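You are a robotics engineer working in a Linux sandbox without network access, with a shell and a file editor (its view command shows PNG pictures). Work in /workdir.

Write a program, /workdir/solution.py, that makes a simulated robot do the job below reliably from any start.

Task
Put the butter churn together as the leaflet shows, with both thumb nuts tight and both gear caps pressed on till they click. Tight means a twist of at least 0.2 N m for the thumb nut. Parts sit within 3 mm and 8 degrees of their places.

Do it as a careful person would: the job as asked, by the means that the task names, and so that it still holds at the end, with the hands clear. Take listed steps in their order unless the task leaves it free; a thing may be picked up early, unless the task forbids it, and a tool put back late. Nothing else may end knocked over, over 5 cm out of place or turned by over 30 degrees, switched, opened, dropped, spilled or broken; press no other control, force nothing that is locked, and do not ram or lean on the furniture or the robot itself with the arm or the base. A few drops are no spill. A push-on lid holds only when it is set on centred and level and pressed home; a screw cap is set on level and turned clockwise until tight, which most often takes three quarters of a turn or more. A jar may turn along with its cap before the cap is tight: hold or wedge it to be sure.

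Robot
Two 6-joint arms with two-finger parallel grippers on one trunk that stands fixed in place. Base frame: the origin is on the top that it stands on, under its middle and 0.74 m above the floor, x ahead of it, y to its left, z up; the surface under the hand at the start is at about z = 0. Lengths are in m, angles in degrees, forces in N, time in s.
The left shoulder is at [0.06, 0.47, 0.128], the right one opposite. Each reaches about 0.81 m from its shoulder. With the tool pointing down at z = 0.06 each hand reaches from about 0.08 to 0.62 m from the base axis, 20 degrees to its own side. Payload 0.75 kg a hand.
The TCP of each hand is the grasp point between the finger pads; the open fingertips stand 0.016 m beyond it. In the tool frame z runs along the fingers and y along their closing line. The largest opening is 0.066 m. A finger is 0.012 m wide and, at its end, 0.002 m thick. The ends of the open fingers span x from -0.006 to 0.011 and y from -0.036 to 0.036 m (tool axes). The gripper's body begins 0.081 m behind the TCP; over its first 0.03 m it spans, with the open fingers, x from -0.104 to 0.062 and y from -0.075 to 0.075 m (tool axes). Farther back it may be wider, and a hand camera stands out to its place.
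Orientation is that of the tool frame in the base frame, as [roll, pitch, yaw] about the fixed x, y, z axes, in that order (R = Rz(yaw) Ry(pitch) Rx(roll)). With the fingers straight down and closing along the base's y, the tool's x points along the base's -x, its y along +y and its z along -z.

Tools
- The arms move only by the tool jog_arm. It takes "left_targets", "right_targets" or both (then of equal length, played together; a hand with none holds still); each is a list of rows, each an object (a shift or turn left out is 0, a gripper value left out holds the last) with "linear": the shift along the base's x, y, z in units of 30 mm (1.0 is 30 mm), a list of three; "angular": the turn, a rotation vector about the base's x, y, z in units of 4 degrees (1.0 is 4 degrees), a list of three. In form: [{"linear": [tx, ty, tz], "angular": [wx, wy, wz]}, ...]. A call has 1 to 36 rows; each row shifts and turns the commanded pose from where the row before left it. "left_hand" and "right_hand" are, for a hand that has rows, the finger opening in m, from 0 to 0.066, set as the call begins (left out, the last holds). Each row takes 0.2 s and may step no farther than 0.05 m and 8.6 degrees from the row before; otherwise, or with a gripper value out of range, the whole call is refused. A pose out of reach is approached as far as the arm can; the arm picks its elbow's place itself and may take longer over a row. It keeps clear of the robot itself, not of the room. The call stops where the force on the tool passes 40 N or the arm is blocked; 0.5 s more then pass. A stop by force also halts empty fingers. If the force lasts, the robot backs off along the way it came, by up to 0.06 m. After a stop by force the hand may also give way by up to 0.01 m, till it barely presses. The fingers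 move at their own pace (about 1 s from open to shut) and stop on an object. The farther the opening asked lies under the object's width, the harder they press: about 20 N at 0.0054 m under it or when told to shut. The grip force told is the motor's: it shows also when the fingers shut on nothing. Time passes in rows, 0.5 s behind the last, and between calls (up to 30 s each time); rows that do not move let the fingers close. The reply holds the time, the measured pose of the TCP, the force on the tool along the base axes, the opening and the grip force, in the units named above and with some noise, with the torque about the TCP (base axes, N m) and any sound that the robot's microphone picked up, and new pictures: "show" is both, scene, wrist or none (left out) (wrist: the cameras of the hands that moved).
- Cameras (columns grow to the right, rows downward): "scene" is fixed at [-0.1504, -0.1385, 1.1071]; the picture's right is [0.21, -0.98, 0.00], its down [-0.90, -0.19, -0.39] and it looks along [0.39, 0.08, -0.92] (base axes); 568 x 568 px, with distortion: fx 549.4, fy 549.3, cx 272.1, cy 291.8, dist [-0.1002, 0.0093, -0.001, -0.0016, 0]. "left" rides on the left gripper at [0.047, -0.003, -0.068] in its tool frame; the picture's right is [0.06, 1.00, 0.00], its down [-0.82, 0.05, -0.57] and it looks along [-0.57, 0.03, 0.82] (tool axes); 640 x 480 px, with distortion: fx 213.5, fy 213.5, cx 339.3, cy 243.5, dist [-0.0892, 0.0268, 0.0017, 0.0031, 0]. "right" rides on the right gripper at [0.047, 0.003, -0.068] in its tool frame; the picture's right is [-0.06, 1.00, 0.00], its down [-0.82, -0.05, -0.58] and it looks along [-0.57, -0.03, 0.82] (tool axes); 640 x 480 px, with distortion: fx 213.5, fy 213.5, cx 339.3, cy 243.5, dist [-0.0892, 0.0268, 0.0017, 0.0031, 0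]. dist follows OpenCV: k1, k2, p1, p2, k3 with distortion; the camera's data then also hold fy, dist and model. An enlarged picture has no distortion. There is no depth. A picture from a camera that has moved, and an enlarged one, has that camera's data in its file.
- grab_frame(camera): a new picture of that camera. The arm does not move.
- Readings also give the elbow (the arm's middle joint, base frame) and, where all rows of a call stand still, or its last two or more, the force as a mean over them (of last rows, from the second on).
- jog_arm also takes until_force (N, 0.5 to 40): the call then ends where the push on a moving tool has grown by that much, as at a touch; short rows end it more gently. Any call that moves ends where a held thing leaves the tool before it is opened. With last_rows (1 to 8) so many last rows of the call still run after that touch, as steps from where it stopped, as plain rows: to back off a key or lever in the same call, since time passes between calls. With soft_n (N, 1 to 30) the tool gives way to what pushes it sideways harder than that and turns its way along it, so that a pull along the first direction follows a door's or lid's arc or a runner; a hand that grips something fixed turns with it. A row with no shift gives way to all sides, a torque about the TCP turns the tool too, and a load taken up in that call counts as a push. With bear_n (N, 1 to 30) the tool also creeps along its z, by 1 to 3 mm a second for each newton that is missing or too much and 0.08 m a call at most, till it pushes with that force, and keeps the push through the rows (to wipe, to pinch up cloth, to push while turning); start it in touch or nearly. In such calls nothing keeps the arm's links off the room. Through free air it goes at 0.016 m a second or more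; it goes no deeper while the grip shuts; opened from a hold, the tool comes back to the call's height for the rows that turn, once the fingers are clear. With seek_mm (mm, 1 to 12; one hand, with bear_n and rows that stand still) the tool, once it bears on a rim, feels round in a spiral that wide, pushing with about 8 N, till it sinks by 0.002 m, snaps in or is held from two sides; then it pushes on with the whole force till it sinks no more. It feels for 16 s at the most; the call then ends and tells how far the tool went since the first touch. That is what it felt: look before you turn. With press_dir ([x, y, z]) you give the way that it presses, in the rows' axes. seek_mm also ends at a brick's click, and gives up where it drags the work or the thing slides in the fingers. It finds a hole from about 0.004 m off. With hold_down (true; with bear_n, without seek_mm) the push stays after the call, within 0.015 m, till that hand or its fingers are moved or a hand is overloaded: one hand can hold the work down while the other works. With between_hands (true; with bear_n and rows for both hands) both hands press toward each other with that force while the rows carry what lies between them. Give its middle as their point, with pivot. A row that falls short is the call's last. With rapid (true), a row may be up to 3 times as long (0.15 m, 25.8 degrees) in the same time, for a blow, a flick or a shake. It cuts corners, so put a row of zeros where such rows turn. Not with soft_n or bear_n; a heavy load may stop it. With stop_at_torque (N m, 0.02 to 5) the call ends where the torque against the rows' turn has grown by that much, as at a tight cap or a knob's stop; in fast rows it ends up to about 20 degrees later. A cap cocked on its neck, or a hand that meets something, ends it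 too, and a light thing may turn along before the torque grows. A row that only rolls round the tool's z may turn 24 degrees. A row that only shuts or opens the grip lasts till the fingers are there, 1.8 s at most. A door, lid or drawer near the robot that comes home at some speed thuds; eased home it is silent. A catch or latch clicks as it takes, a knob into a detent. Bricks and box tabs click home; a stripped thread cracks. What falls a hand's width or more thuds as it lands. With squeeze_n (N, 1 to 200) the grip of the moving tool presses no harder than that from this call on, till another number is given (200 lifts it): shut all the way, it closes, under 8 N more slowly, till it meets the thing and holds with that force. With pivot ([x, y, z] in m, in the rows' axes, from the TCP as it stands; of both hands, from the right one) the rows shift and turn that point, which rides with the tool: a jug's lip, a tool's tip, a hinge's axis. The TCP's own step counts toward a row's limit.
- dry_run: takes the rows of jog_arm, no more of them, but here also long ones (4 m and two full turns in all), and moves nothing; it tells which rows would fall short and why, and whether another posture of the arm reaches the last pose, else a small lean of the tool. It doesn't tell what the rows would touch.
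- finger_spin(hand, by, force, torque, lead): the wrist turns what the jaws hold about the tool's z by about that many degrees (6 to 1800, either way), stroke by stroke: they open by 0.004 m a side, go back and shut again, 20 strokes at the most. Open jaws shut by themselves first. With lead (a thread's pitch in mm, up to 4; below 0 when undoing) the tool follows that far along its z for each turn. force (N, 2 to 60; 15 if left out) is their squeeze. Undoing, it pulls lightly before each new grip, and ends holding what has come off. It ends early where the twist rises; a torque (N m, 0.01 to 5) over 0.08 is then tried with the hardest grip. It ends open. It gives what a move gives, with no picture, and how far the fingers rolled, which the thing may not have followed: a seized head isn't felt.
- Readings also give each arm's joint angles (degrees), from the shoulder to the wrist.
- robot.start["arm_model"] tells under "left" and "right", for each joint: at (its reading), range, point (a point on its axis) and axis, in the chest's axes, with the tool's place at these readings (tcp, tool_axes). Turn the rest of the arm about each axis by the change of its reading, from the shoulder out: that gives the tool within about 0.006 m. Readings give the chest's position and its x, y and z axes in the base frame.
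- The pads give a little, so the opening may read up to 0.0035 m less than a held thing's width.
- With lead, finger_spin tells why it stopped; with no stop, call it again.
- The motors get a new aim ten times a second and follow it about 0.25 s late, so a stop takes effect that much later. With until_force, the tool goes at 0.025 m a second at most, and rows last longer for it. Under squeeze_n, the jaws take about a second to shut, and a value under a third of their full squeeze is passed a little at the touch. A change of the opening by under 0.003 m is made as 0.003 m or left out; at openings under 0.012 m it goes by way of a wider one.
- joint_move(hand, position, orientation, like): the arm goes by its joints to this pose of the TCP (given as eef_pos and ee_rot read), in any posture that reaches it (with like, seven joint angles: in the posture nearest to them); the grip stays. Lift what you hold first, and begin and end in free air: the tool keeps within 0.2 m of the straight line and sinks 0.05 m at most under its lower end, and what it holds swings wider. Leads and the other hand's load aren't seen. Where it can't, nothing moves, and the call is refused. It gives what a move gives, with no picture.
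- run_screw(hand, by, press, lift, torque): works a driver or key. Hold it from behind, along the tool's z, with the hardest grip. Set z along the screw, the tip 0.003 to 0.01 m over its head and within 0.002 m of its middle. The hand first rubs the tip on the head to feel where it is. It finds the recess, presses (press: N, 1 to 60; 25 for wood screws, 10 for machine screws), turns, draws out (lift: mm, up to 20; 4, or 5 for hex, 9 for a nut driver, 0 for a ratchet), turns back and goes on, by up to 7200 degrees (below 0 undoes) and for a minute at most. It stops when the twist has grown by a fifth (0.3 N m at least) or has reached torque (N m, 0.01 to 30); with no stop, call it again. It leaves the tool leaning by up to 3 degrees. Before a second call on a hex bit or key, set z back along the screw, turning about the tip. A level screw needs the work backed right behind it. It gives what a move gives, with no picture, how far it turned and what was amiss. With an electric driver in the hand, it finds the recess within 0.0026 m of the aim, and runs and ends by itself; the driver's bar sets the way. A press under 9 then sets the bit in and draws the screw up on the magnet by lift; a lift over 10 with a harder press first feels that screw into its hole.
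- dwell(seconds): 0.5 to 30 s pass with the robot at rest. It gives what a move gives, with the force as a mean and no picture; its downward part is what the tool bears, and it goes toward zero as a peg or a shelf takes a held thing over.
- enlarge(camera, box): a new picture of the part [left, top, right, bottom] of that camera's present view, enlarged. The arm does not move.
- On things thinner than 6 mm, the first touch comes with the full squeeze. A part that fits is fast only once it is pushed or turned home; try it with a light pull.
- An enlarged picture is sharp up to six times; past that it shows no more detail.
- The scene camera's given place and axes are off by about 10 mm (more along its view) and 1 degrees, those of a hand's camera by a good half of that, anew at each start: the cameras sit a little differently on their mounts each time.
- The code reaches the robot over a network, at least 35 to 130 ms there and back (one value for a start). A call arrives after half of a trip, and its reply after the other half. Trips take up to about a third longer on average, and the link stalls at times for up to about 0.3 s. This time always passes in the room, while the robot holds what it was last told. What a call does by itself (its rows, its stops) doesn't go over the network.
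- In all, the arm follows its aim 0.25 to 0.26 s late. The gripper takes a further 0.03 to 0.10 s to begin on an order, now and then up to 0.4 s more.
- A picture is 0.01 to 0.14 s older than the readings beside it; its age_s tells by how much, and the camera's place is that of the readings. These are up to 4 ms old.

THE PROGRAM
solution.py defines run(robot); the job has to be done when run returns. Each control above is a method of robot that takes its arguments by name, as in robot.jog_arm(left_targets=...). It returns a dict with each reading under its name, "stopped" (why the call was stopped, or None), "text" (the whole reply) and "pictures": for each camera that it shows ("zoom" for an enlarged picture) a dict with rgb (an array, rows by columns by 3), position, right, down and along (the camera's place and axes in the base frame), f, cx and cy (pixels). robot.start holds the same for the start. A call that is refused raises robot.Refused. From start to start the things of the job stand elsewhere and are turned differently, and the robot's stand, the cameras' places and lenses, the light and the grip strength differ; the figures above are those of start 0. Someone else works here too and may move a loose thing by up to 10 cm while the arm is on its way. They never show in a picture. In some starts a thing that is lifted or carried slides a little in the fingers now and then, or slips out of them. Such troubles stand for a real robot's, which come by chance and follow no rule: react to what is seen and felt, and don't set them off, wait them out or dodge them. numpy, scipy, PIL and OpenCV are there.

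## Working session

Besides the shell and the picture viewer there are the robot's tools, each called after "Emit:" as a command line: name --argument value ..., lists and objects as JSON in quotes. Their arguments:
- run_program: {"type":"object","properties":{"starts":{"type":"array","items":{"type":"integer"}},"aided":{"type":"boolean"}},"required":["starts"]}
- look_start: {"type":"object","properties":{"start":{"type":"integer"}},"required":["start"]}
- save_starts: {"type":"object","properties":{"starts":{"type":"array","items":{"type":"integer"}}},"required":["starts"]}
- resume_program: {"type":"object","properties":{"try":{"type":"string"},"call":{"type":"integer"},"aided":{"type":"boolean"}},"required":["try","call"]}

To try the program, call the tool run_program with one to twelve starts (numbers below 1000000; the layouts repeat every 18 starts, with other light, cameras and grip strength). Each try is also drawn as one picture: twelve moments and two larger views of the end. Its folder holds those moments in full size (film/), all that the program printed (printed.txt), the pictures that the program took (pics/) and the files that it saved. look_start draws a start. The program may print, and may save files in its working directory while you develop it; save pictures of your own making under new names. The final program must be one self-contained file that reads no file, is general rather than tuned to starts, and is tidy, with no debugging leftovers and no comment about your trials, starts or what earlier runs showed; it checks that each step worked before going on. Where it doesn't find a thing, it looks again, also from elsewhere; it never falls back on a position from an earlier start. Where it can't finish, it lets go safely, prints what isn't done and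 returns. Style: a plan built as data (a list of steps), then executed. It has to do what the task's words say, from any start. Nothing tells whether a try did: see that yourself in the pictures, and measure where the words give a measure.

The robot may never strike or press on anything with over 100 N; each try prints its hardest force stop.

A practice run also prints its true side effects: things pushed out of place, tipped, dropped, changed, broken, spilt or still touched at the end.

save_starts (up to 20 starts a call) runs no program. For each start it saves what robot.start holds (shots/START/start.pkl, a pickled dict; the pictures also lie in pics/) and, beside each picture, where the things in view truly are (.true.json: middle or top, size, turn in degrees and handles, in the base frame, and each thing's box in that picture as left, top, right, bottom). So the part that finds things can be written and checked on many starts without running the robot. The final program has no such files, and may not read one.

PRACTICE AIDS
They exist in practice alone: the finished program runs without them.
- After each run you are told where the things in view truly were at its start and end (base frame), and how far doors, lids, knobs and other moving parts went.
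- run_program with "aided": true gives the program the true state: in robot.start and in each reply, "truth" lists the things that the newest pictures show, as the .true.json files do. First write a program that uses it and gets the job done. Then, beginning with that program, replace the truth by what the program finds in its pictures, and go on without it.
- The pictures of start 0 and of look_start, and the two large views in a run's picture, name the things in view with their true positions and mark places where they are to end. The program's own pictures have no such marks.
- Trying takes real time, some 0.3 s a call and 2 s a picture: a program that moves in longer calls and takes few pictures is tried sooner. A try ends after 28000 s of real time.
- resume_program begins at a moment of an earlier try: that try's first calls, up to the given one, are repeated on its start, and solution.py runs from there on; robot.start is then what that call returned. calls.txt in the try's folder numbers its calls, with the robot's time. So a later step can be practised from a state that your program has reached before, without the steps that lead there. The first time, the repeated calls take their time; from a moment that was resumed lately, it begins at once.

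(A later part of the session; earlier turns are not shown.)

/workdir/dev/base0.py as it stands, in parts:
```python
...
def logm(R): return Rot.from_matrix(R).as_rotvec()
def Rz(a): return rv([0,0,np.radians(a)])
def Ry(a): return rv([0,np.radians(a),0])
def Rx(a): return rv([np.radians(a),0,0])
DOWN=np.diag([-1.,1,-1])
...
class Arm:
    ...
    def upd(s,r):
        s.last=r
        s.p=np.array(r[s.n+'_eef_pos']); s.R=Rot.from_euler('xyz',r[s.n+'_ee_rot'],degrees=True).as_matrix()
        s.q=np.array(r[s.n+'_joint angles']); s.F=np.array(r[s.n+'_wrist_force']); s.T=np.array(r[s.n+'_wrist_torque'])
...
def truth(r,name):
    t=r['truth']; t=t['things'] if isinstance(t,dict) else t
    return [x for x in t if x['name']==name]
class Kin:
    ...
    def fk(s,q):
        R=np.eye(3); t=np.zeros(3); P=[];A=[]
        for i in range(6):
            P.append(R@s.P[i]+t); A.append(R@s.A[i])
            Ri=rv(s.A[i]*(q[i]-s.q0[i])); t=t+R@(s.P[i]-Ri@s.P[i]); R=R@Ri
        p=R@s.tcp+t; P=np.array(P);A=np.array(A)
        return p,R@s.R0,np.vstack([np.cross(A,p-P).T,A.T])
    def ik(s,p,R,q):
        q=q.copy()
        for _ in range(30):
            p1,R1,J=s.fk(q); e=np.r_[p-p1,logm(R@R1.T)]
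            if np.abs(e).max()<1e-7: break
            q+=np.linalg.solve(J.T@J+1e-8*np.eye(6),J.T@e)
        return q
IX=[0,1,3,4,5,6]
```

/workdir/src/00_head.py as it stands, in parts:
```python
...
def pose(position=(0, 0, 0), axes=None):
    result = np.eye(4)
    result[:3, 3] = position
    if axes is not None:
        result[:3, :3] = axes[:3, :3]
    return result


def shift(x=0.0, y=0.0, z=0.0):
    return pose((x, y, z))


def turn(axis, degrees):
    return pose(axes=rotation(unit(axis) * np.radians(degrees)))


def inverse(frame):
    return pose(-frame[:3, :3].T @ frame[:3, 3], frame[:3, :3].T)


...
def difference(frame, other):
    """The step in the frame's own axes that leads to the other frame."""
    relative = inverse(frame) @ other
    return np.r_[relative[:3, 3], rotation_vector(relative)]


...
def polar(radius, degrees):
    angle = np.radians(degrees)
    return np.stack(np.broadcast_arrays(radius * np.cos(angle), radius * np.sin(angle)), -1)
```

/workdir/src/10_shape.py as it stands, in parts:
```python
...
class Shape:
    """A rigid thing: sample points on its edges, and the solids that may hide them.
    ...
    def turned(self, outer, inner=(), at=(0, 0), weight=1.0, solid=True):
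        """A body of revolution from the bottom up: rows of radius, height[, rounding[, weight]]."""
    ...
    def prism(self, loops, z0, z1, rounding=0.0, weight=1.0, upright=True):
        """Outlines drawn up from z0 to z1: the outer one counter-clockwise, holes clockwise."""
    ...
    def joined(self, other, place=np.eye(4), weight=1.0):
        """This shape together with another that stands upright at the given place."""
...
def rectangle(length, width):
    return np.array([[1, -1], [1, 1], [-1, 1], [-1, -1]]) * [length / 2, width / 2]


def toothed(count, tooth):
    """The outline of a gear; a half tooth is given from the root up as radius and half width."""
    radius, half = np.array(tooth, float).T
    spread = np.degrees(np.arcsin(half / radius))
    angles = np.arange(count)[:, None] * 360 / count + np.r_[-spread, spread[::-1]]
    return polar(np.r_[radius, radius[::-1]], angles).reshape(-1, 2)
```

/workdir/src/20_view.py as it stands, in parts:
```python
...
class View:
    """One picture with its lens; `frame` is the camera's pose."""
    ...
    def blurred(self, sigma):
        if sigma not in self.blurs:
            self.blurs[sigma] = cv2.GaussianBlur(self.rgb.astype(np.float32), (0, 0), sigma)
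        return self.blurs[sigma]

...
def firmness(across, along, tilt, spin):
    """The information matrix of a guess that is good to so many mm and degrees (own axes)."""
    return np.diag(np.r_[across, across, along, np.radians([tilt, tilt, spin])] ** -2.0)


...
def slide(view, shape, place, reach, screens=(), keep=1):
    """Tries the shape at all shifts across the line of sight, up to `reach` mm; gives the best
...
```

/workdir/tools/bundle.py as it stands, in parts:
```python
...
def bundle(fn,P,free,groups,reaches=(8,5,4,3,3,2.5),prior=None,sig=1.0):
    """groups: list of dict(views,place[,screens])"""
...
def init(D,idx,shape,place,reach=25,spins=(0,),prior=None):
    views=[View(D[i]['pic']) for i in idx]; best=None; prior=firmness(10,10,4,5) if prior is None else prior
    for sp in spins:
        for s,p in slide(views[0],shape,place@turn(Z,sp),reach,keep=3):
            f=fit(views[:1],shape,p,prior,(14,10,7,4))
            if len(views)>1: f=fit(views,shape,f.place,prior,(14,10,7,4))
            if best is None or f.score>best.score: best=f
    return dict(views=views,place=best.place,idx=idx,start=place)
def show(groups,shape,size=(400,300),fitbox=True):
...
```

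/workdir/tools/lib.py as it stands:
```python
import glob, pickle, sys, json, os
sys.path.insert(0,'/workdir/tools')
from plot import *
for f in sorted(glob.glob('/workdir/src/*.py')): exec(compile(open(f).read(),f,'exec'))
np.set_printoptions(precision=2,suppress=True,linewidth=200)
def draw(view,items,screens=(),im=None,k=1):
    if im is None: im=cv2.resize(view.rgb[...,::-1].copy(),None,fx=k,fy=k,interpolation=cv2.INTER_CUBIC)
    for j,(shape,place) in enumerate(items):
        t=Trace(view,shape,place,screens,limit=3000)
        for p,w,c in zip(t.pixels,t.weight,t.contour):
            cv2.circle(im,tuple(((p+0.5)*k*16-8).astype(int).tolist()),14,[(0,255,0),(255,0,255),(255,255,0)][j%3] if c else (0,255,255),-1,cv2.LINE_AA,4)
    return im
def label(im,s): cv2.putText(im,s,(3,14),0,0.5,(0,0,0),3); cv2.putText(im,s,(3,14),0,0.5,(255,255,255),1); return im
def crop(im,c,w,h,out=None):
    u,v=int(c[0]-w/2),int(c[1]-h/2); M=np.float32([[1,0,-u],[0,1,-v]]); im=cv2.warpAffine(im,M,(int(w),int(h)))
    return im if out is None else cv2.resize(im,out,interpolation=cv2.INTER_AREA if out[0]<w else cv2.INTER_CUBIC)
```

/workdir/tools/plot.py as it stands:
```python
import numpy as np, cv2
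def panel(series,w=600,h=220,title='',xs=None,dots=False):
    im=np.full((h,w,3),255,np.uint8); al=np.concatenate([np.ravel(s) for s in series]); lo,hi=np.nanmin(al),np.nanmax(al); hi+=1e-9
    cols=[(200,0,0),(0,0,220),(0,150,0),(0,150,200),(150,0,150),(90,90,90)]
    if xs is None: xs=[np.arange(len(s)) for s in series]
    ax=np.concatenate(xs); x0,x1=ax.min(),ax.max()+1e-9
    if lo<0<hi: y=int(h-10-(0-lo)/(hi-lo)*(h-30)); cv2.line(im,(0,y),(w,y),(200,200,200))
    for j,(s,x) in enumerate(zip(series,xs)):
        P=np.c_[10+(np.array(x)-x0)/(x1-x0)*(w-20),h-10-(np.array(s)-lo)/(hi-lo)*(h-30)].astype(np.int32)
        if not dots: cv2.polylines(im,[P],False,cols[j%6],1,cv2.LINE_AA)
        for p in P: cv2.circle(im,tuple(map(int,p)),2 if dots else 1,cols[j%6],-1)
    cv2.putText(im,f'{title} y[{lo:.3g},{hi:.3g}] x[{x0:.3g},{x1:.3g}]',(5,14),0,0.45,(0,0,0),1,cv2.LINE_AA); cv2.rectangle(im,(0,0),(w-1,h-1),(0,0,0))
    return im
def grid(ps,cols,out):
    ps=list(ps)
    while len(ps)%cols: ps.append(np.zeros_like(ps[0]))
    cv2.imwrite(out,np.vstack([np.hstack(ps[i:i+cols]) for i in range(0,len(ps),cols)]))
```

View /tmp/p.png

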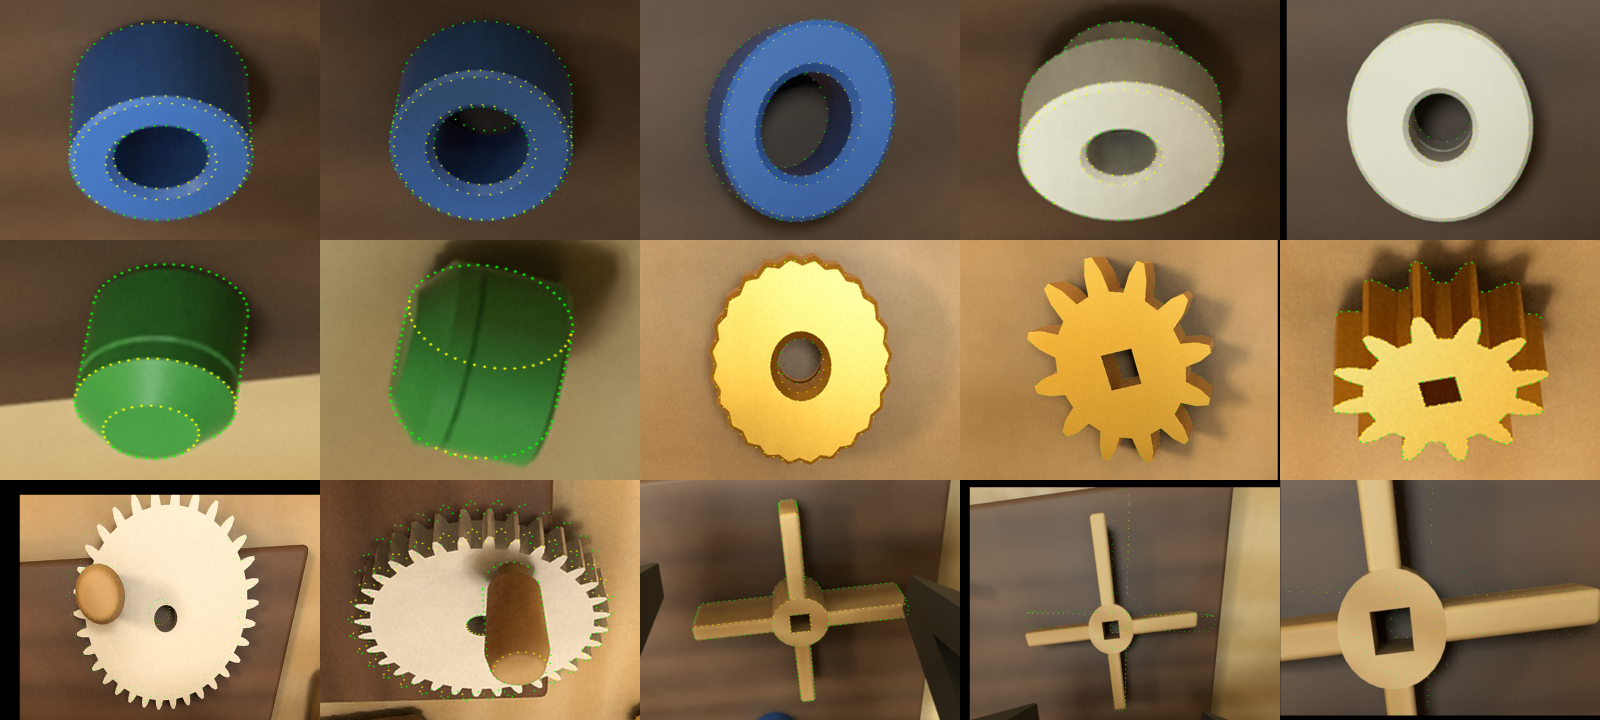

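```bash
cd /workdir; cat > /tmp/p.py <<'E'
exec(open('/workdir/tools/bundle.py').read()); exec(open('/workdir/tools/models0.py').read())
import inspect
D=pickle.load(open('runs/007_start2/geo.pkl','rb'))
def dflt(f): return {k:v.default for k,v in inspect.signature(f).parameters.items()}
ims=[]
def do(fn,free,sets,spins=(0,),size=(480,360)):
    gs=[init(D,idx,fn(),pl,spins=spins) for idx,pl in sets]; print(fn.__name__,end=': ')
    P=bundle(fn,dflt(fn),free.split(),gs,reaches=(14,10,8,5,4,3,3,2.5),sig=2); ims.extend(show(gs,fn(**P),size))
    for g in gs: print('    ',g['idx'],difference(g['start'],g['place'])*[1,1,1,57.3,57.3,57.3])
S=np.arange(-8,9,2)
p=shift(242,-251,12)@turn(Z,-112); do(wheel,'r0 r1 w0 w1 w2 h b e k f',[([39],p),([57],p)],S)
p=shift(255,298,12)@turn(Z,-86); do(paddle,'r s w h f a ha',[([2],p),([8,9],p)],S)
p=shift(423,-315,12)@turn(Z,-90); do(lid,'r h er eb ec b bc ky kr kt kf ay br bt ar at pr pt nw',[([48,49],p),([43,44,45,46],p)],S)
grid(ims,4,'/tmp/p.png')
E
time python3 /tmp/p.py
```

```text
wheel: r0=37.11(0.11) r1=40.20(1.78) w0=1.78(1.22) w1=1.72(1.23) w2=0.43(1.36) h=12.34(0.27) b=5.35(0.08) e=23.99(0.23) k=8.88(0.11) f=7.68(0.62) | rms 0.37 scores [0.83 0.74]
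     [39] [ 7.02  0.85 -1.52 -1.61 -1.4  -6.82]
     [57] [-1.49  2.44 -3.63 -1.47 -0.61 -6.74]
paddle: r=12.16(0.06) s=8.68(0.11) w=6.98(0.08) h=22.33(0.81) f=0.73(0.30) a=0.09(0.78) ha=21.56(0.76) | rms 0.43 scores [0.85 0.73]
     [2] [ 7.44  4.31 -1.66  2.55 -2.25  5.19]
     [8, 9] [11.84  6.89 -4.1   2.54 -2.07  5.16]
lid: r=65.23(0.05) h=7.06(0.10) er=13.61(0.04) eb=3.99(0.07) ec=0.30(0.10) b=8.75(0.09) bc=0.26(0.13) ky=-41.56(0.20) kr=11.38(0.08) kt=30.70(0.42) kf=4.70(0.60) ay=57.08(0.35) br=8.12(0.06) bt=16.35(0.27) ar=5.06(0.05) at=29.30(0.27) pr=2.18(0.06) pt=37.85(0.27) nw=23.32(0.12) | rms 0.49 scores [0.39 0.45]
     [48, 49] [ 4.76 -2.77 -5.83 -1.64 -0.02 -0.5 ]
     [43, 44, 45, 46] [ 5.89  0.84 -8.87 -1.92 -0.34 -0.86]
real	0m13.421s
user	0m13.530s
sys	0m0.084s
```

View /tmp/p.png

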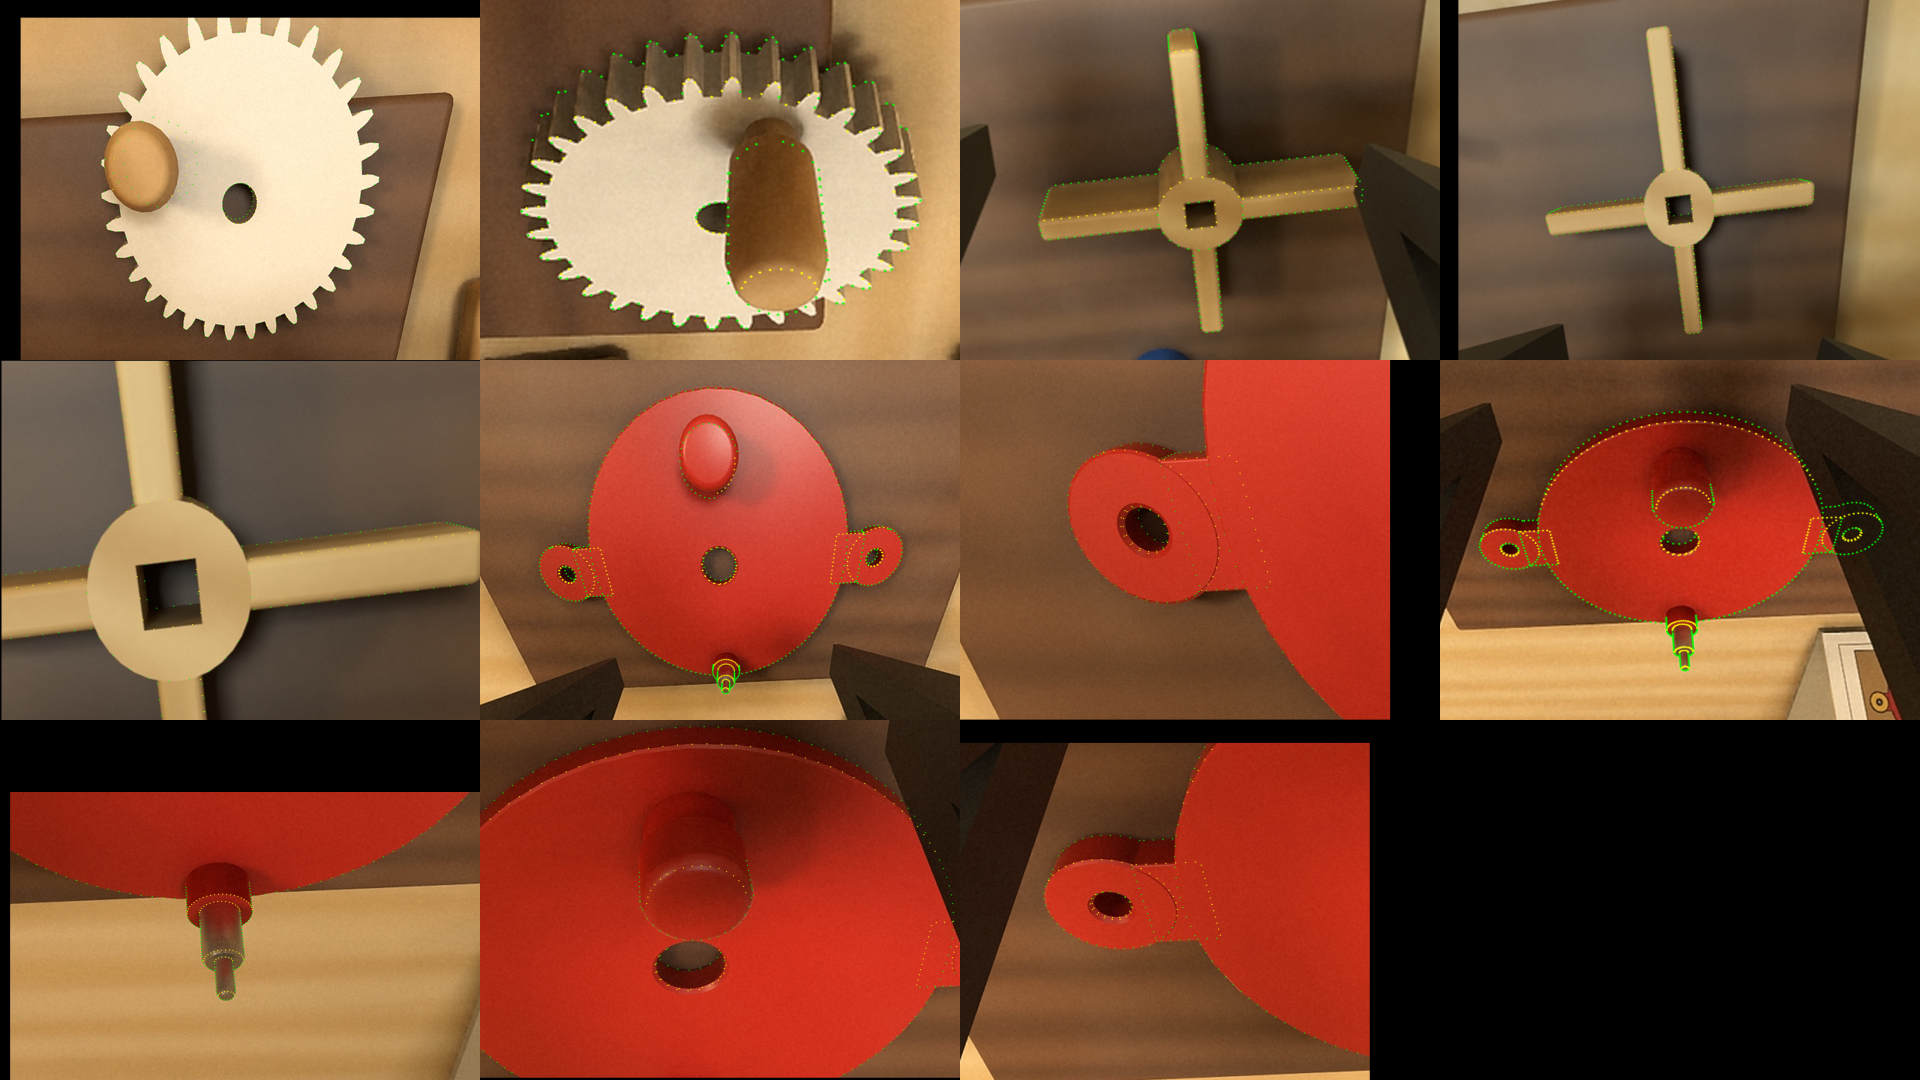

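```bash
cd /workdir; cat >> tools/models0.py <<'E'
def wheel(r0=37.15,r1=40,r2=42.4,w0=1.9,w1=1.6,w2=0.7,h=12,b=5.35,e=24,ph=0,k=8.5,k0=8.2,t=46,f=3,m=20,n=5.5): return Shape(2.5).prism([toothed(32,[(r0,w0),(r1,w1),(r2,w2)]),polar(b,-np.arange(24)*15)],0,h,upright=False).turned([(n,h),(n,m-3,0,0),(k0,m,2),(k,t,f)],at=(e,ph))
def lid(r=63.3,h=7,e=78,er=13.3,eb=3.6,ec=1,b=8.4,bc=0.8,ky=-40.5,kr=11,kt=30,kf=3,ay=55.4,br=8,bt=16,ar=5,at=29,pr=2.2,pt=38,nw=22.6):
    sh=Shape(3).turned([(r,0),(r,h,.7)],[(b,0),(b,h-bc),(b+bc,h)])
    for s in (1,-1):
        sh=sh.joined(Shape(2).turned([(er,0),(er,h,.5)],[(eb,0),(eb,h-ec),(eb+ec,h)],at=(s*e,0)).prism([rectangle(14,nw)+[s*(e-14),0]],0,h-.3))
    sh=sh.joined(Shape(2).turned([(kr-1,h),(kr-1,h+8,0,0),(kr,h+8,0,0),(kr,kt,kf)],at=(0,ky)))
    return sh.joined(Shape(1).turned([(br,h),(br,bt),(ar,bt),(ar,at,1),(pr,at),(pr,pt,1)],at=(0,ay)))
E
cat > /tmp/p.py <<'E'
exec(open('/workdir/tools/bundle.py').read()); exec(open('/workdir/tools/models0.py').read())
import inspect
D=pickle.load(open('runs/007_start2/geo.pkl','rb'))
def dflt(f): return {k:v.default for k,v in inspect.signature(f).parameters.items()}
ims=[]
def do(fn,free,sets,spins=(0,),size=(480,360),keep=True,R=(14,10,8,5,4,3,3,2.5),**kw):
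    P={**dflt(fn),**kw}
    gs=[init(D,idx,fn(**P),pl,spins=spins) for idx,pl in sets]; print(fn.__name__,end=': ')
    P=bundle(fn,P,free.split(),gs,reaches=R,sig=3)
    if keep: ims.extend(show(gs,fn(**P),size))
    for g in gs: print('    ',g['idx'],difference(g['start'],g['place'])*[1,1,1,57.3,57.3,57.3])
S=np.arange(-8,9,2)
p=shift(242,-251,12)@turn(Z,-112); do(wheel,'r0 h b e ph k k0 f m n t',[([39],p),([57],p)],S,keep=False,R=(25,20,14,10,8,5,4,3))
p=shift(423,-315,12)@turn(Z,-90); do(lid,'r h er eb ec b bc ky kr kt kf ay br bt ar at pr pt nw',[([48,49],p),([43,44,45,46],p),([40,41],p)],S,keep=False)
p=shift(325,-52,0)@turn(Z,-80); do(stand,'h f jr jt br b0 bt bb bc e fr ft pr pt sr st',[([24,25],p),([27],p),([31,32,33,34],p)],S,e=78,R=(25,20,14,10,8,5,4,3))
p=shift(388,329,16)@turn(Z,-86); do(shaft,'cr c0 c1 s z1 r z2 s2 z3 pr hr',[([3,4,5],p)],(0,),R=(40,30,25,20,14,10,8,5,4,3))
grid(ims,4,'/tmp/p.png')
E
time python3 /tmp/p.py
```

```text
wheel: r0=37.44(0.11) h=12.08(0.35) b=5.35(0.10) e=26.45(0.26) ph=0.63(0.23) k=9.63(0.29) k0=7.01(0.25) f=2.88(1.50) m=18.48(1.59) n=6.94(0.43) t=44.17(0.91) | rms 0.62 scores [0.52 0.79]
     [39] [ 6.62  1.59 -1.58  2.57  0.53  4.25]
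     [57] [-2.13  2.21 -3.89 -1.49 -0.77 -6.69]
lid: r=64.05(0.05) h=6.57(0.12) er=13.66(0.04) eb=3.83(0.05) ec=0.12(0.08) b=8.59(0.09) bc=0.67(0.22) ky=-40.71(0.21) kr=11.09(0.08) kt=29.75(0.42) kf=4.48(0.59) ay=55.72(0.32) br=7.92(0.05) bt=15.56(0.26) ar=4.93(0.04) at=28.28(0.25) pr=2.13(0.05) pt=36.62(0.25) nw=23.19(0.14) | rms 0.49 scores [0.66 0.57 0.78]
     [48, 49] [ 4.56 -3.37 -1.61 -1.49 -0.04 -0.5 ]
     [43, 44, 45, 46] [ 5.98 -2.07 -5.33 -1.79 -0.33 -0.9 ]
     [40, 41] [ 9.35 -3.65 -6.23 -1.67 -0.54 -0.18]
stand: h=17.09(0.62) f=7.59(0.45) jr=57.62(0.09) jt=118.23(0.55) br=11.87(0.05) b0=17.77(0.56) bt=42.02(0.56) bb=5.38(0.09) bc=-0.01(0.29) e=77.14(0.10) fr=8.98(0.14) ft=19.00(0.59) pr=5.34(0.04) pt=116.80(0.56) sr=0.78(0.05) st=140.81(0.57) | rms 0.55 scores [0.59 0.42 0.54]
     [24, 25] [11.09 -6.54  5.95 -1.82 -0.97 -0.07]
     [27] [12.6  -6.4   0.64 -2.13 -1.43 -0.65]
     [31, 32, 33, 34] [18.18  3.98 -5.39 -0.48 -1.37 -0.89]
shaft: cr=12.49(0.26) c0=19.28(0.39) c1=21.19(0.42) s=7.75(0.15) z1=84.23(1.36) r=1.69(0.08) z2=107.72(1.72) s2=5.20(0.15) z3=120.06(1.91) pr=0.81(0.12) hr=15.94(0.26) | rms 0.53 scores [0.6]
     [3, 4, 5] [-5.19 -0.71  5.02  4.35 -1.9   6.08]
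real	0m24.372s
user	0m24.451s
sys	0m0.116s
```

View /tmp/p.png

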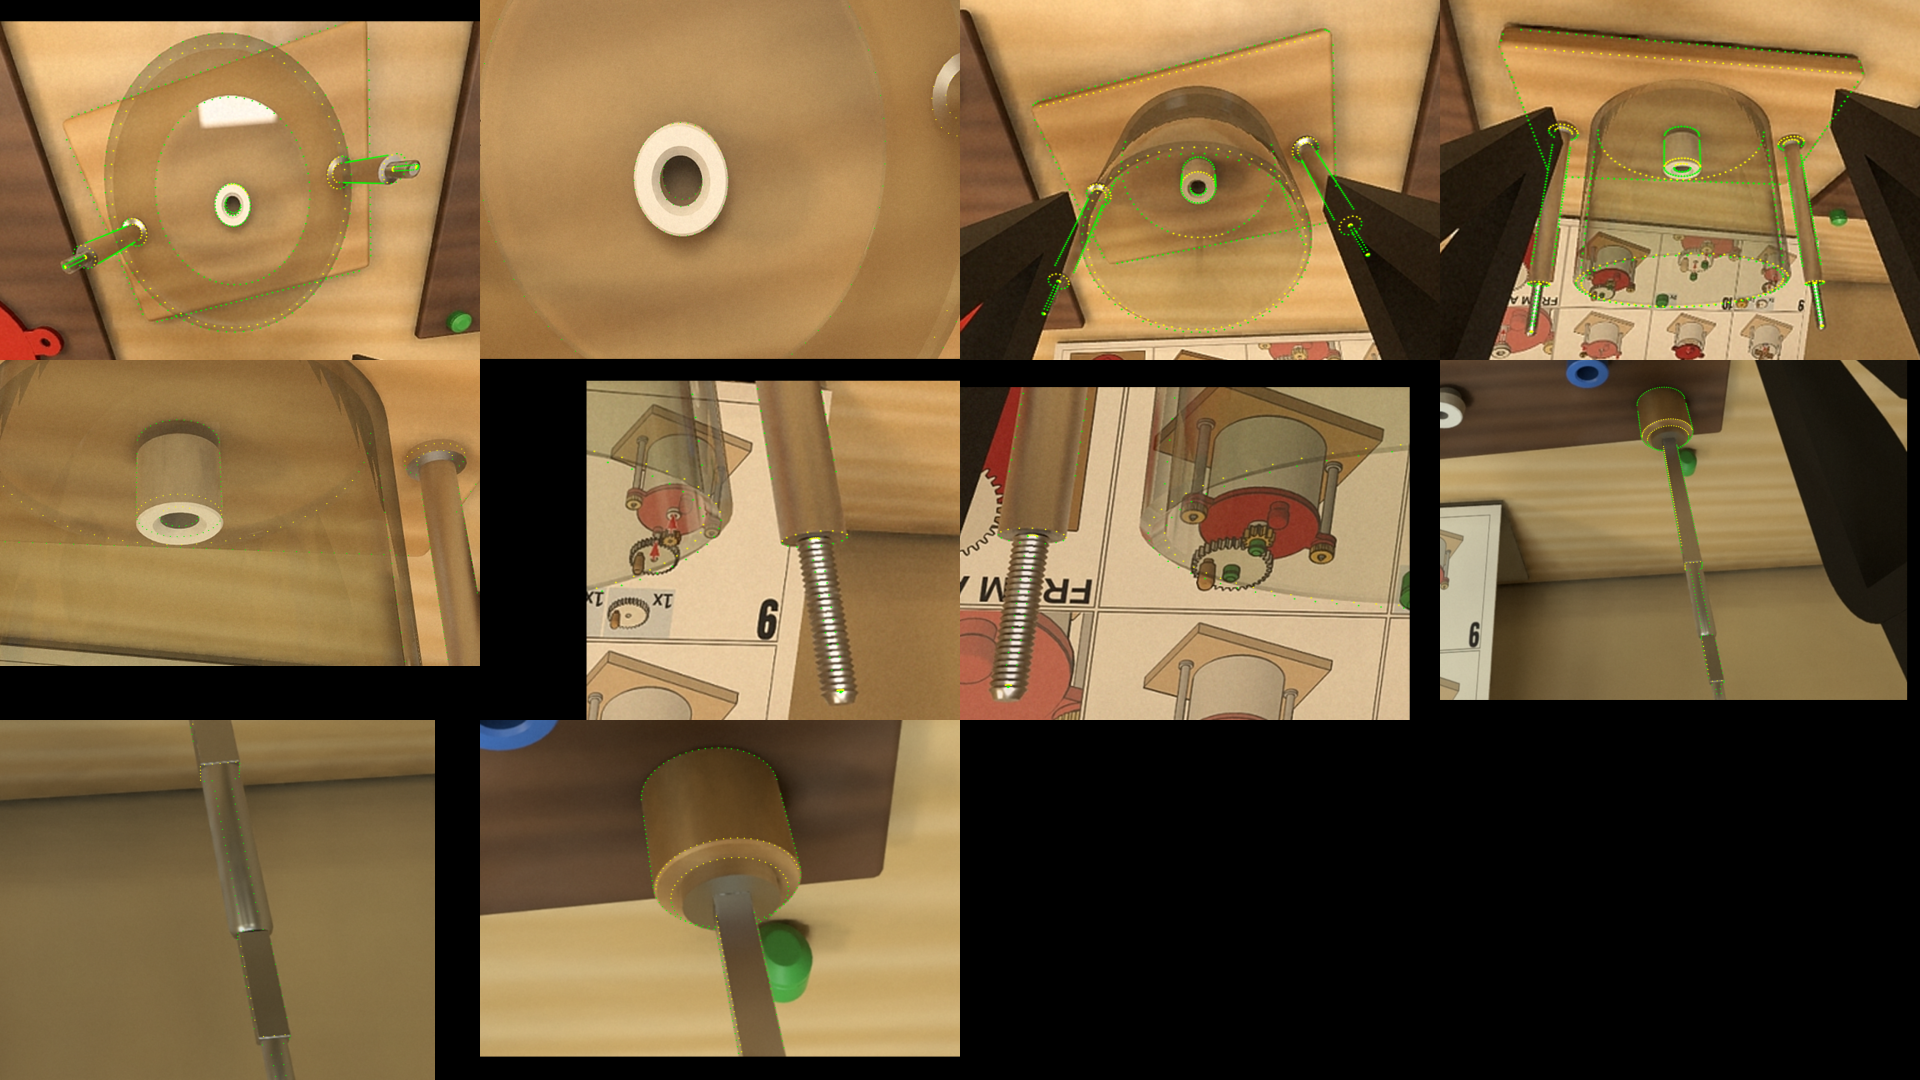

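```bash
cd /workdir
cp dev/base0.py solution.py; cat >> solution.py <<'E'
def run(robot):
    A=[Arm(robot,'left'),Arm(robot,'right')]; K=[Kin(robot.start,a.n) for a in A]; out=[]
    def both(ps,tag,still=1,**kw):
        d=[(np.array(p)-a.cp,logm(R@a.cR.T)) for a,(p,R) in zip(A,ps)]
        n=int(max(max(np.linalg.norm(x)/0.025,np.degrees(np.linalg.norm(r))/6) for x,r in d))+1
        arg={a.n+'_targets':[{"linear":list(x/n/0.03),"angular":list(np.degrees(r)/n/4)}]*n+[{"linear":[0,0,0]}]*still for a,(x,r) in zip(A,d)}
        r=robot.jog_arm(show='wrist',**arg,**kw)
        for a,(p,R) in zip(A,ps):
            a.upd(r); a.cp,a.cR=np.array(p),R
            out.append(dict(tag=tag,hand=a.n,pic=r['pictures'][a.n],p=a.p,R=a.R,q=a.q,F=a.F,opening=r[a.n+'_opening']))
    B=[np.array(truth(robot.start,n)[0]['centre']) if truth(robot.start,n) else None for n in ('dasher board','lid board')]
    B=[np.r_[b[:2],0] for b in B]
    home=[(b+[0.04,0,0.20],DOWN) for b in B]
    both(home,'pose',3)
    for o in (0.066,0.04,0.02,0.0):
        both(home,'open',6,left_hand=o,right_hand=o)
        for a in A:
            for box in ([180,130,500,370],[260,150,440,260]):
                out.append(dict(tag='finger',hand=a.n,pic=robot.enlarge(camera=a.n,box=box)['pictures']['zoom'],p=a.p,R=a.R,opening=a.last[a.n+'_opening']))
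    both(home,'pose',4,left_hand=0.066,right_hand=0.066)
    c0=[k.ik(a.cp,a.cR,np.radians(a.q[IX])) for a,k in zip(A,K)]
    for j in range(6):
        for s in (3,1,-1,-3,-1,1):
            both([k.fk(c+np.radians(s)*np.eye(6)[j]*(0.7 if j<3 else 1.5))[:2] for k,c in zip(K,c0)],f'j{j}')
    rng=np.random.default_rng(0); yaw=0
    for i in range(16):
        yaw=[-30,-60,-90,-45,0,30,60,90,45,0,0,0,0,0,0,0][i]
        off=rng.uniform(-1,1,3)*[0.07,0.06,0.03] if i<10 else np.array([[0.04,0.09,0],[0.04,-0.09,0],[-0.06,0,0],[0.08,0,0.05],[0.04,0,0.12],[0,0,-0.01]][i-10])
        both([(b+Rz(yaw)@[0.04,0,0.21]+off*[1,1,1],Rz(yaw)@Ry(rng.uniform(-8,8))@Rx(rng.uniform(-8,8))@DOWN) for b in B],'pose',2)
    pickle.dump(dict(out=out,start={k:v for k,v in robot.start.items() if k!='pictures'}),open('kin.pkl','wb'))
E
```

```text
(no output)
```

Emit:
run_program --starts '[0,8,12]' --aided true

```text
start 0: the program ran to its end; ended at 90 s after 74 calls; force stops 0; side effects: none; picture: runs/008_start0/film.png
truly, at the start (base frame, m): churn stand middle [0.27, 0.002, 0.072], turned -81.0 degrees; dasher shaft middle [0.363, 0.37, 0.081], turned -90.0 degrees; churn paddle middle [0.228, 0.348, 0.023], turned -90.0 degrees; churn paddle middle [0.243, 0.194, 0.023], turned -140.0 degrees; paddle spacer middle [0.148, 0.175, 0.007], turned 23.0 degrees; churn lid middle [0.373, -0.265, 0.031], turned -90.0 degrees; shaft bushing middle [0.149, 0.253, 0.008], turned -172.0 degrees; small gear middle [0.287, -0.478, 0.006], turned -156.0 degrees; crank wheel middle [0.126, -0.208, 0.029], turned 130.0 degrees; gear cap middle [0.405, 0.142, 0.007], turned -63.0 degrees; thumb nut middle [0.107, -0.344, 0.007], turned 23.0 degrees; gear cap middle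 [0.395, 0.432, 0.007], turned 152.0 degrees; thumb nut middle [0.232, -0.181, 0.019], turned -153.0 degrees; dasher board middle [0.288, 0.285, 0.018], turned -90.0 degrees; churn leaflet middle [0.558, 0.012, 0.133], turned -90.0 degrees; lid board middle [0.308, -0.265, 0.006], turned -90.0 degrees
truly, at the end (base frame, m): churn stand middle [0.27, 0.002, 0.072], turned -81.0 degrees; dasher shaft middle [0.363, 0.37, 0.081], turned -90.0 degrees; churn paddle middle [0.228, 0.348, 0.023], turned -90.0 degrees; churn paddle middle [0.243, 0.194, 0.023], turned -140.0 degrees; paddle spacer middle [0.148, 0.175, 0.007], turned 23.0 degrees; churn lid middle [0.373, -0.265, 0.031], turned -90.0 degrees; shaft bushing middle [0.149, 0.253, 0.008], turned -172.0 degrees; small gear middle [0.287, -0.478, 0.006], turned -156.0 degrees; crank wheel middle [0.126, -0.208, 0.029], turned 130.0 degrees; gear cap middle [0.405, 0.142, 0.007], turned -63.0 degrees; thumb nut middle [0.107, -0.344, 0.007], turned 23.0 degrees; gear cap middle [0.395, 0.432, 0.007], turned 152.0 degrees; thumb nut middle [0.232, -0.181, 0.019], turned -153.0 degrees; dasher board middle [0.288, 0.285, 0.018], turned -90.0 degrees; lid board middle [0.308, -0.265, 0.006], turned -90.0 degrees; churn leaflet middle [0.558, 0.012, 0.133], turned -90.0 degrees

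start 8: the program ran to its end; ended at 89 s after 74 calls; force stops 0; side effects: none; picture: runs/008_start8/film.png
truly, at the start (base frame, m): churn stand middle [0.318, -0.04, 0.072], turned -90.0 degrees; dasher shaft middle [0.399, 0.33, 0.081], turned -92.0 degrees; churn paddle middle [0.263, 0.314, 0.023], turned -92.0 degrees; churn paddle middle [0.258, 0.188, 0.023], turned -92.0 degrees; paddle spacer middle [0.205, 0.07, 0.007], turned 173.0 degrees; churn lid middle [0.445, -0.346, 0.031], turned 178.0 degrees; shaft bushing middle [0.185, 0.18, 0.008], turned 7.0 degrees; small gear middle [0.085, -0.289, 0.006], turned -67.0 degrees; crank wheel middle [0.193, -0.22, 0.031], turned 154.0 degrees; gear cap middle [0.451, 0.192, 0.007], turned 149.0 degrees; thumb nut middle [0.363, -0.167, 0.007], turned 97.0 degrees; gear cap middle [0.419, 0.04, 0.007], turned 156.0 degrees; thumb nut middle [0.18, -0.118, 0.007], turned -13.0 degrees; dasher board middle [0.32, 0.248, 0.018], turned -92.0 degrees; churn leaflet middle [0.608, -0.011, 0.133], turned -91.0 degrees; lid board middle [0.358, -0.315, 0.006], turned -90.0 degrees
truly, at the end (base frame, m): churn stand middle [0.318, -0.04, 0.072], turned -90.0 degrees; dasher shaft middle [0.399, 0.33, 0.081], turned -92.0 degrees; churn paddle middle [0.263, 0.314, 0.023], turned -92.0 degrees; churn paddle middle [0.258, 0.188, 0.023], turned -92.0 degrees; paddle spacer middle [0.205, 0.07, 0.007], turned 173.0 degrees; churn lid middle [0.445, -0.346, 0.031], turned 178.0 degrees; shaft bushing middle [0.185, 0.18, 0.008], turned 7.0 degrees; small gear middle [0.085, -0.289, 0.006], turned -67.0 degrees; crank wheel middle [0.193, -0.22, 0.031], turned 154.0 degrees; gear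 cap middle [0.451, 0.192, 0.007], turned 149.0 degrees; thumb nut middle [0.363, -0.167, 0.007], turned 97.0 degrees; gear cap middle [0.419, 0.04, 0.007], turned 156.0 degrees; thumb nut middle [0.18, -0.118, 0.007], turned -13.0 degrees; dasher board middle [0.32, 0.248, 0.018], turned -92.0 degrees; lid board middle [0.358, -0.315, 0.006], turned -90.0 degrees; churn leaflet middle [0.608, -0.011, 0.133], turned -91.0 degrees

start 12: the program ran to its end; ended at 87 s after 74 calls; force stops 0; side effects: none; picture: runs/008_start12/film.png
truly, at the start (base frame, m): churn stand middle [0.268, 0.01, 0.072], turned -90.0 degrees; dasher shaft middle [0.347, 0.372, 0.081], turned -84.0 degrees; churn paddle middle [0.215, 0.338, 0.023], turned -84.0 degrees; churn paddle middle [0.308, 0.204, 0.023], turned -148.0 degrees; paddle spacer middle [0.113, 0.211, 0.007], turned -170.0 degrees; churn lid middle [0.354, -0.211, 0.031], turned 92.0 degrees; shaft bushing middle [0.16, 0.095, 0.008], turned -112.0 degrees; small gear middle [0.327, -0.472, 0.006], turned 38.0 degrees; crank wheel middle [0.11, -0.162, 0.023], turned 125.0 degrees; gear cap middle [0.378, 0.303, 0.019], turned 143.0 degrees; thumb nut middle [0.228, -0.384, 0.019], turned 91.0 degrees; gear cap middle [0.376, 0.055, 0.007], turned -112.0 degrees; thumb nut middle [0.255, -0.315, 0.019], turned 108.0 degrees; dasher board middle [0.281, 0.281, 0.018], turned -84.0 degrees; lid board middle [0.298, -0.256, 0.006], turned -87.0 degrees; churn leaflet middle [0.568, 0.002, 0.133], turned -91.0 degrees
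truly, at the end (base frame, m): churn stand middle [0.268, 0.01, 0.072], turned -90.0 degrees; dasher shaft middle [0.347, 0.372, 0.081], turned -84.0 degrees; churn paddle middle [0.215, 0.338, 0.023], turned -84.0 degrees; churn paddle middle [0.308, 0.204, 0.023], turned -148.0 degrees; paddle spacer middle [0.113, 0.211, 0.007], turned -170.0 degrees; churn lid middle [0.354, -0.211, 0.031], turned 92.0 degrees; shaft bushing middle [0.16, 0.095, 0.008], turned -112.0 degrees; small gear middle [0.327, -0.472, 0.006], turned 38.0 degrees; crank wheel middle [0.11, -0.162, 0.023], turned 125.0 degrees; gear cap middle [0.378, 0.303, 0.019], turned 143.0 degrees; thumb nut middle [0.228, -0.384, 0.019], turned 91.0 degrees; gear cap middle [0.376, 0.055, 0.007], turned -112.0 degrees; thumb nut middle [0.255, -0.315, 0.019], turned 108.0 degrees; dasher board middle [0.281, 0.281, 0.018], turned -84.0 degrees; lid board middle [0.298, -0.256, 0.006], turned -87.0 degrees; churn leaflet middle [0.568, 0.002, 0.133], turned -91.0 degrees
```

```bash
cd /workdir; cat > /tmp/kin1.py <<'E'
exec(open('/workdir/tools/bundle.py').read())
def board(l=260,w=240,h=12,f=2): return Shape(4).prism([rectangle(l,w)],0,h,f)
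res={}; ims=[]
for s in (0,8,12):
    K=pickle.load(open(f'runs/008_start{s}/kin.pkl','rb'))
    for hand,name,w in (('left','dasher board',240),('right','lid board',280)):
        t=[x for x in K['start']['truth'] if x['name']==name][0]; B=shift(t['centre'][0]*1e3,t['centre'][1]*1e3,0)@turn(Z,t['yaw']); sh=board(w=w); rows=[]
        for d in K['out']:
            if d['hand']!=hand or d['tag']=='finger': continue
            v=View(d['pic']); g=v.blurred(1.0); 
            best=None
            for sp in (-4,0,4):
                for sc,p in slide(v,sh,B@turn(Z,sp),30):
                    f=fit([v],sh,p,firmness(20,20,5,5),(14,10,7,4,3,2))
                    if best is None or f.score>best.score: best=f
            true=B@inverse(best.place)@v.frame
            rows.append(dict(tag=d['tag'],read=v.frame,true=true,score=best.score,info=best.information,place=best.place,q=d['q'],tool=pose(d['p']*1e3,d['R']),F=d['F']))
            if s==0 and len(rows) in (1,45,49): ims.append(draw(v,[(sh,best.place)]))
        res[s,hand]=dict(rows=rows,start=K['start'],B=B)
        print(s,hand,np.array([r['score'] for r in rows[::4]]))
pickle.dump(res,open('/tmp/kinres.pkl','wb')); grid(ims,3,'/tmp/p.png')
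E
time python3 /tmp/kin1.py
```

```text
0 left [0.84 0.81 0.84 0.82 0.84 0.82 0.8  0.85 0.85 0.85 0.82 0.84 0.83 0.93 0.89]
0 right [0.81 0.71 0.81 0.8  0.83 0.81 0.77 0.82 0.82 0.82 0.81 0.93 0.84 0.91 0.92]
8 left [0.91 0.92 0.92 0.87 0.93 0.92 0.87 0.92 0.92 0.93 0.9  0.91 0.9  0.94 0.95]
8 right [0.67 0.68 0.68 0.67 0.7  0.68 0.67 0.68 0.68 0.68 0.66 0.65 0.73 0.79 0.79]
12 left [0.86 0.86 0.86 0.83 0.91 0.89 0.85 0.9  0.9  0.85 0.89 0.95 0.88 0.95 0.94]
12 right [0.79 0.75 0.8  0.77 0.84 0.81 0.76 0.82 0.83 0.79 0.8  0.87 0.83 0.87 0.87]
real	0m18.118s
user	0m17.821s
sys	0m0.460s
```

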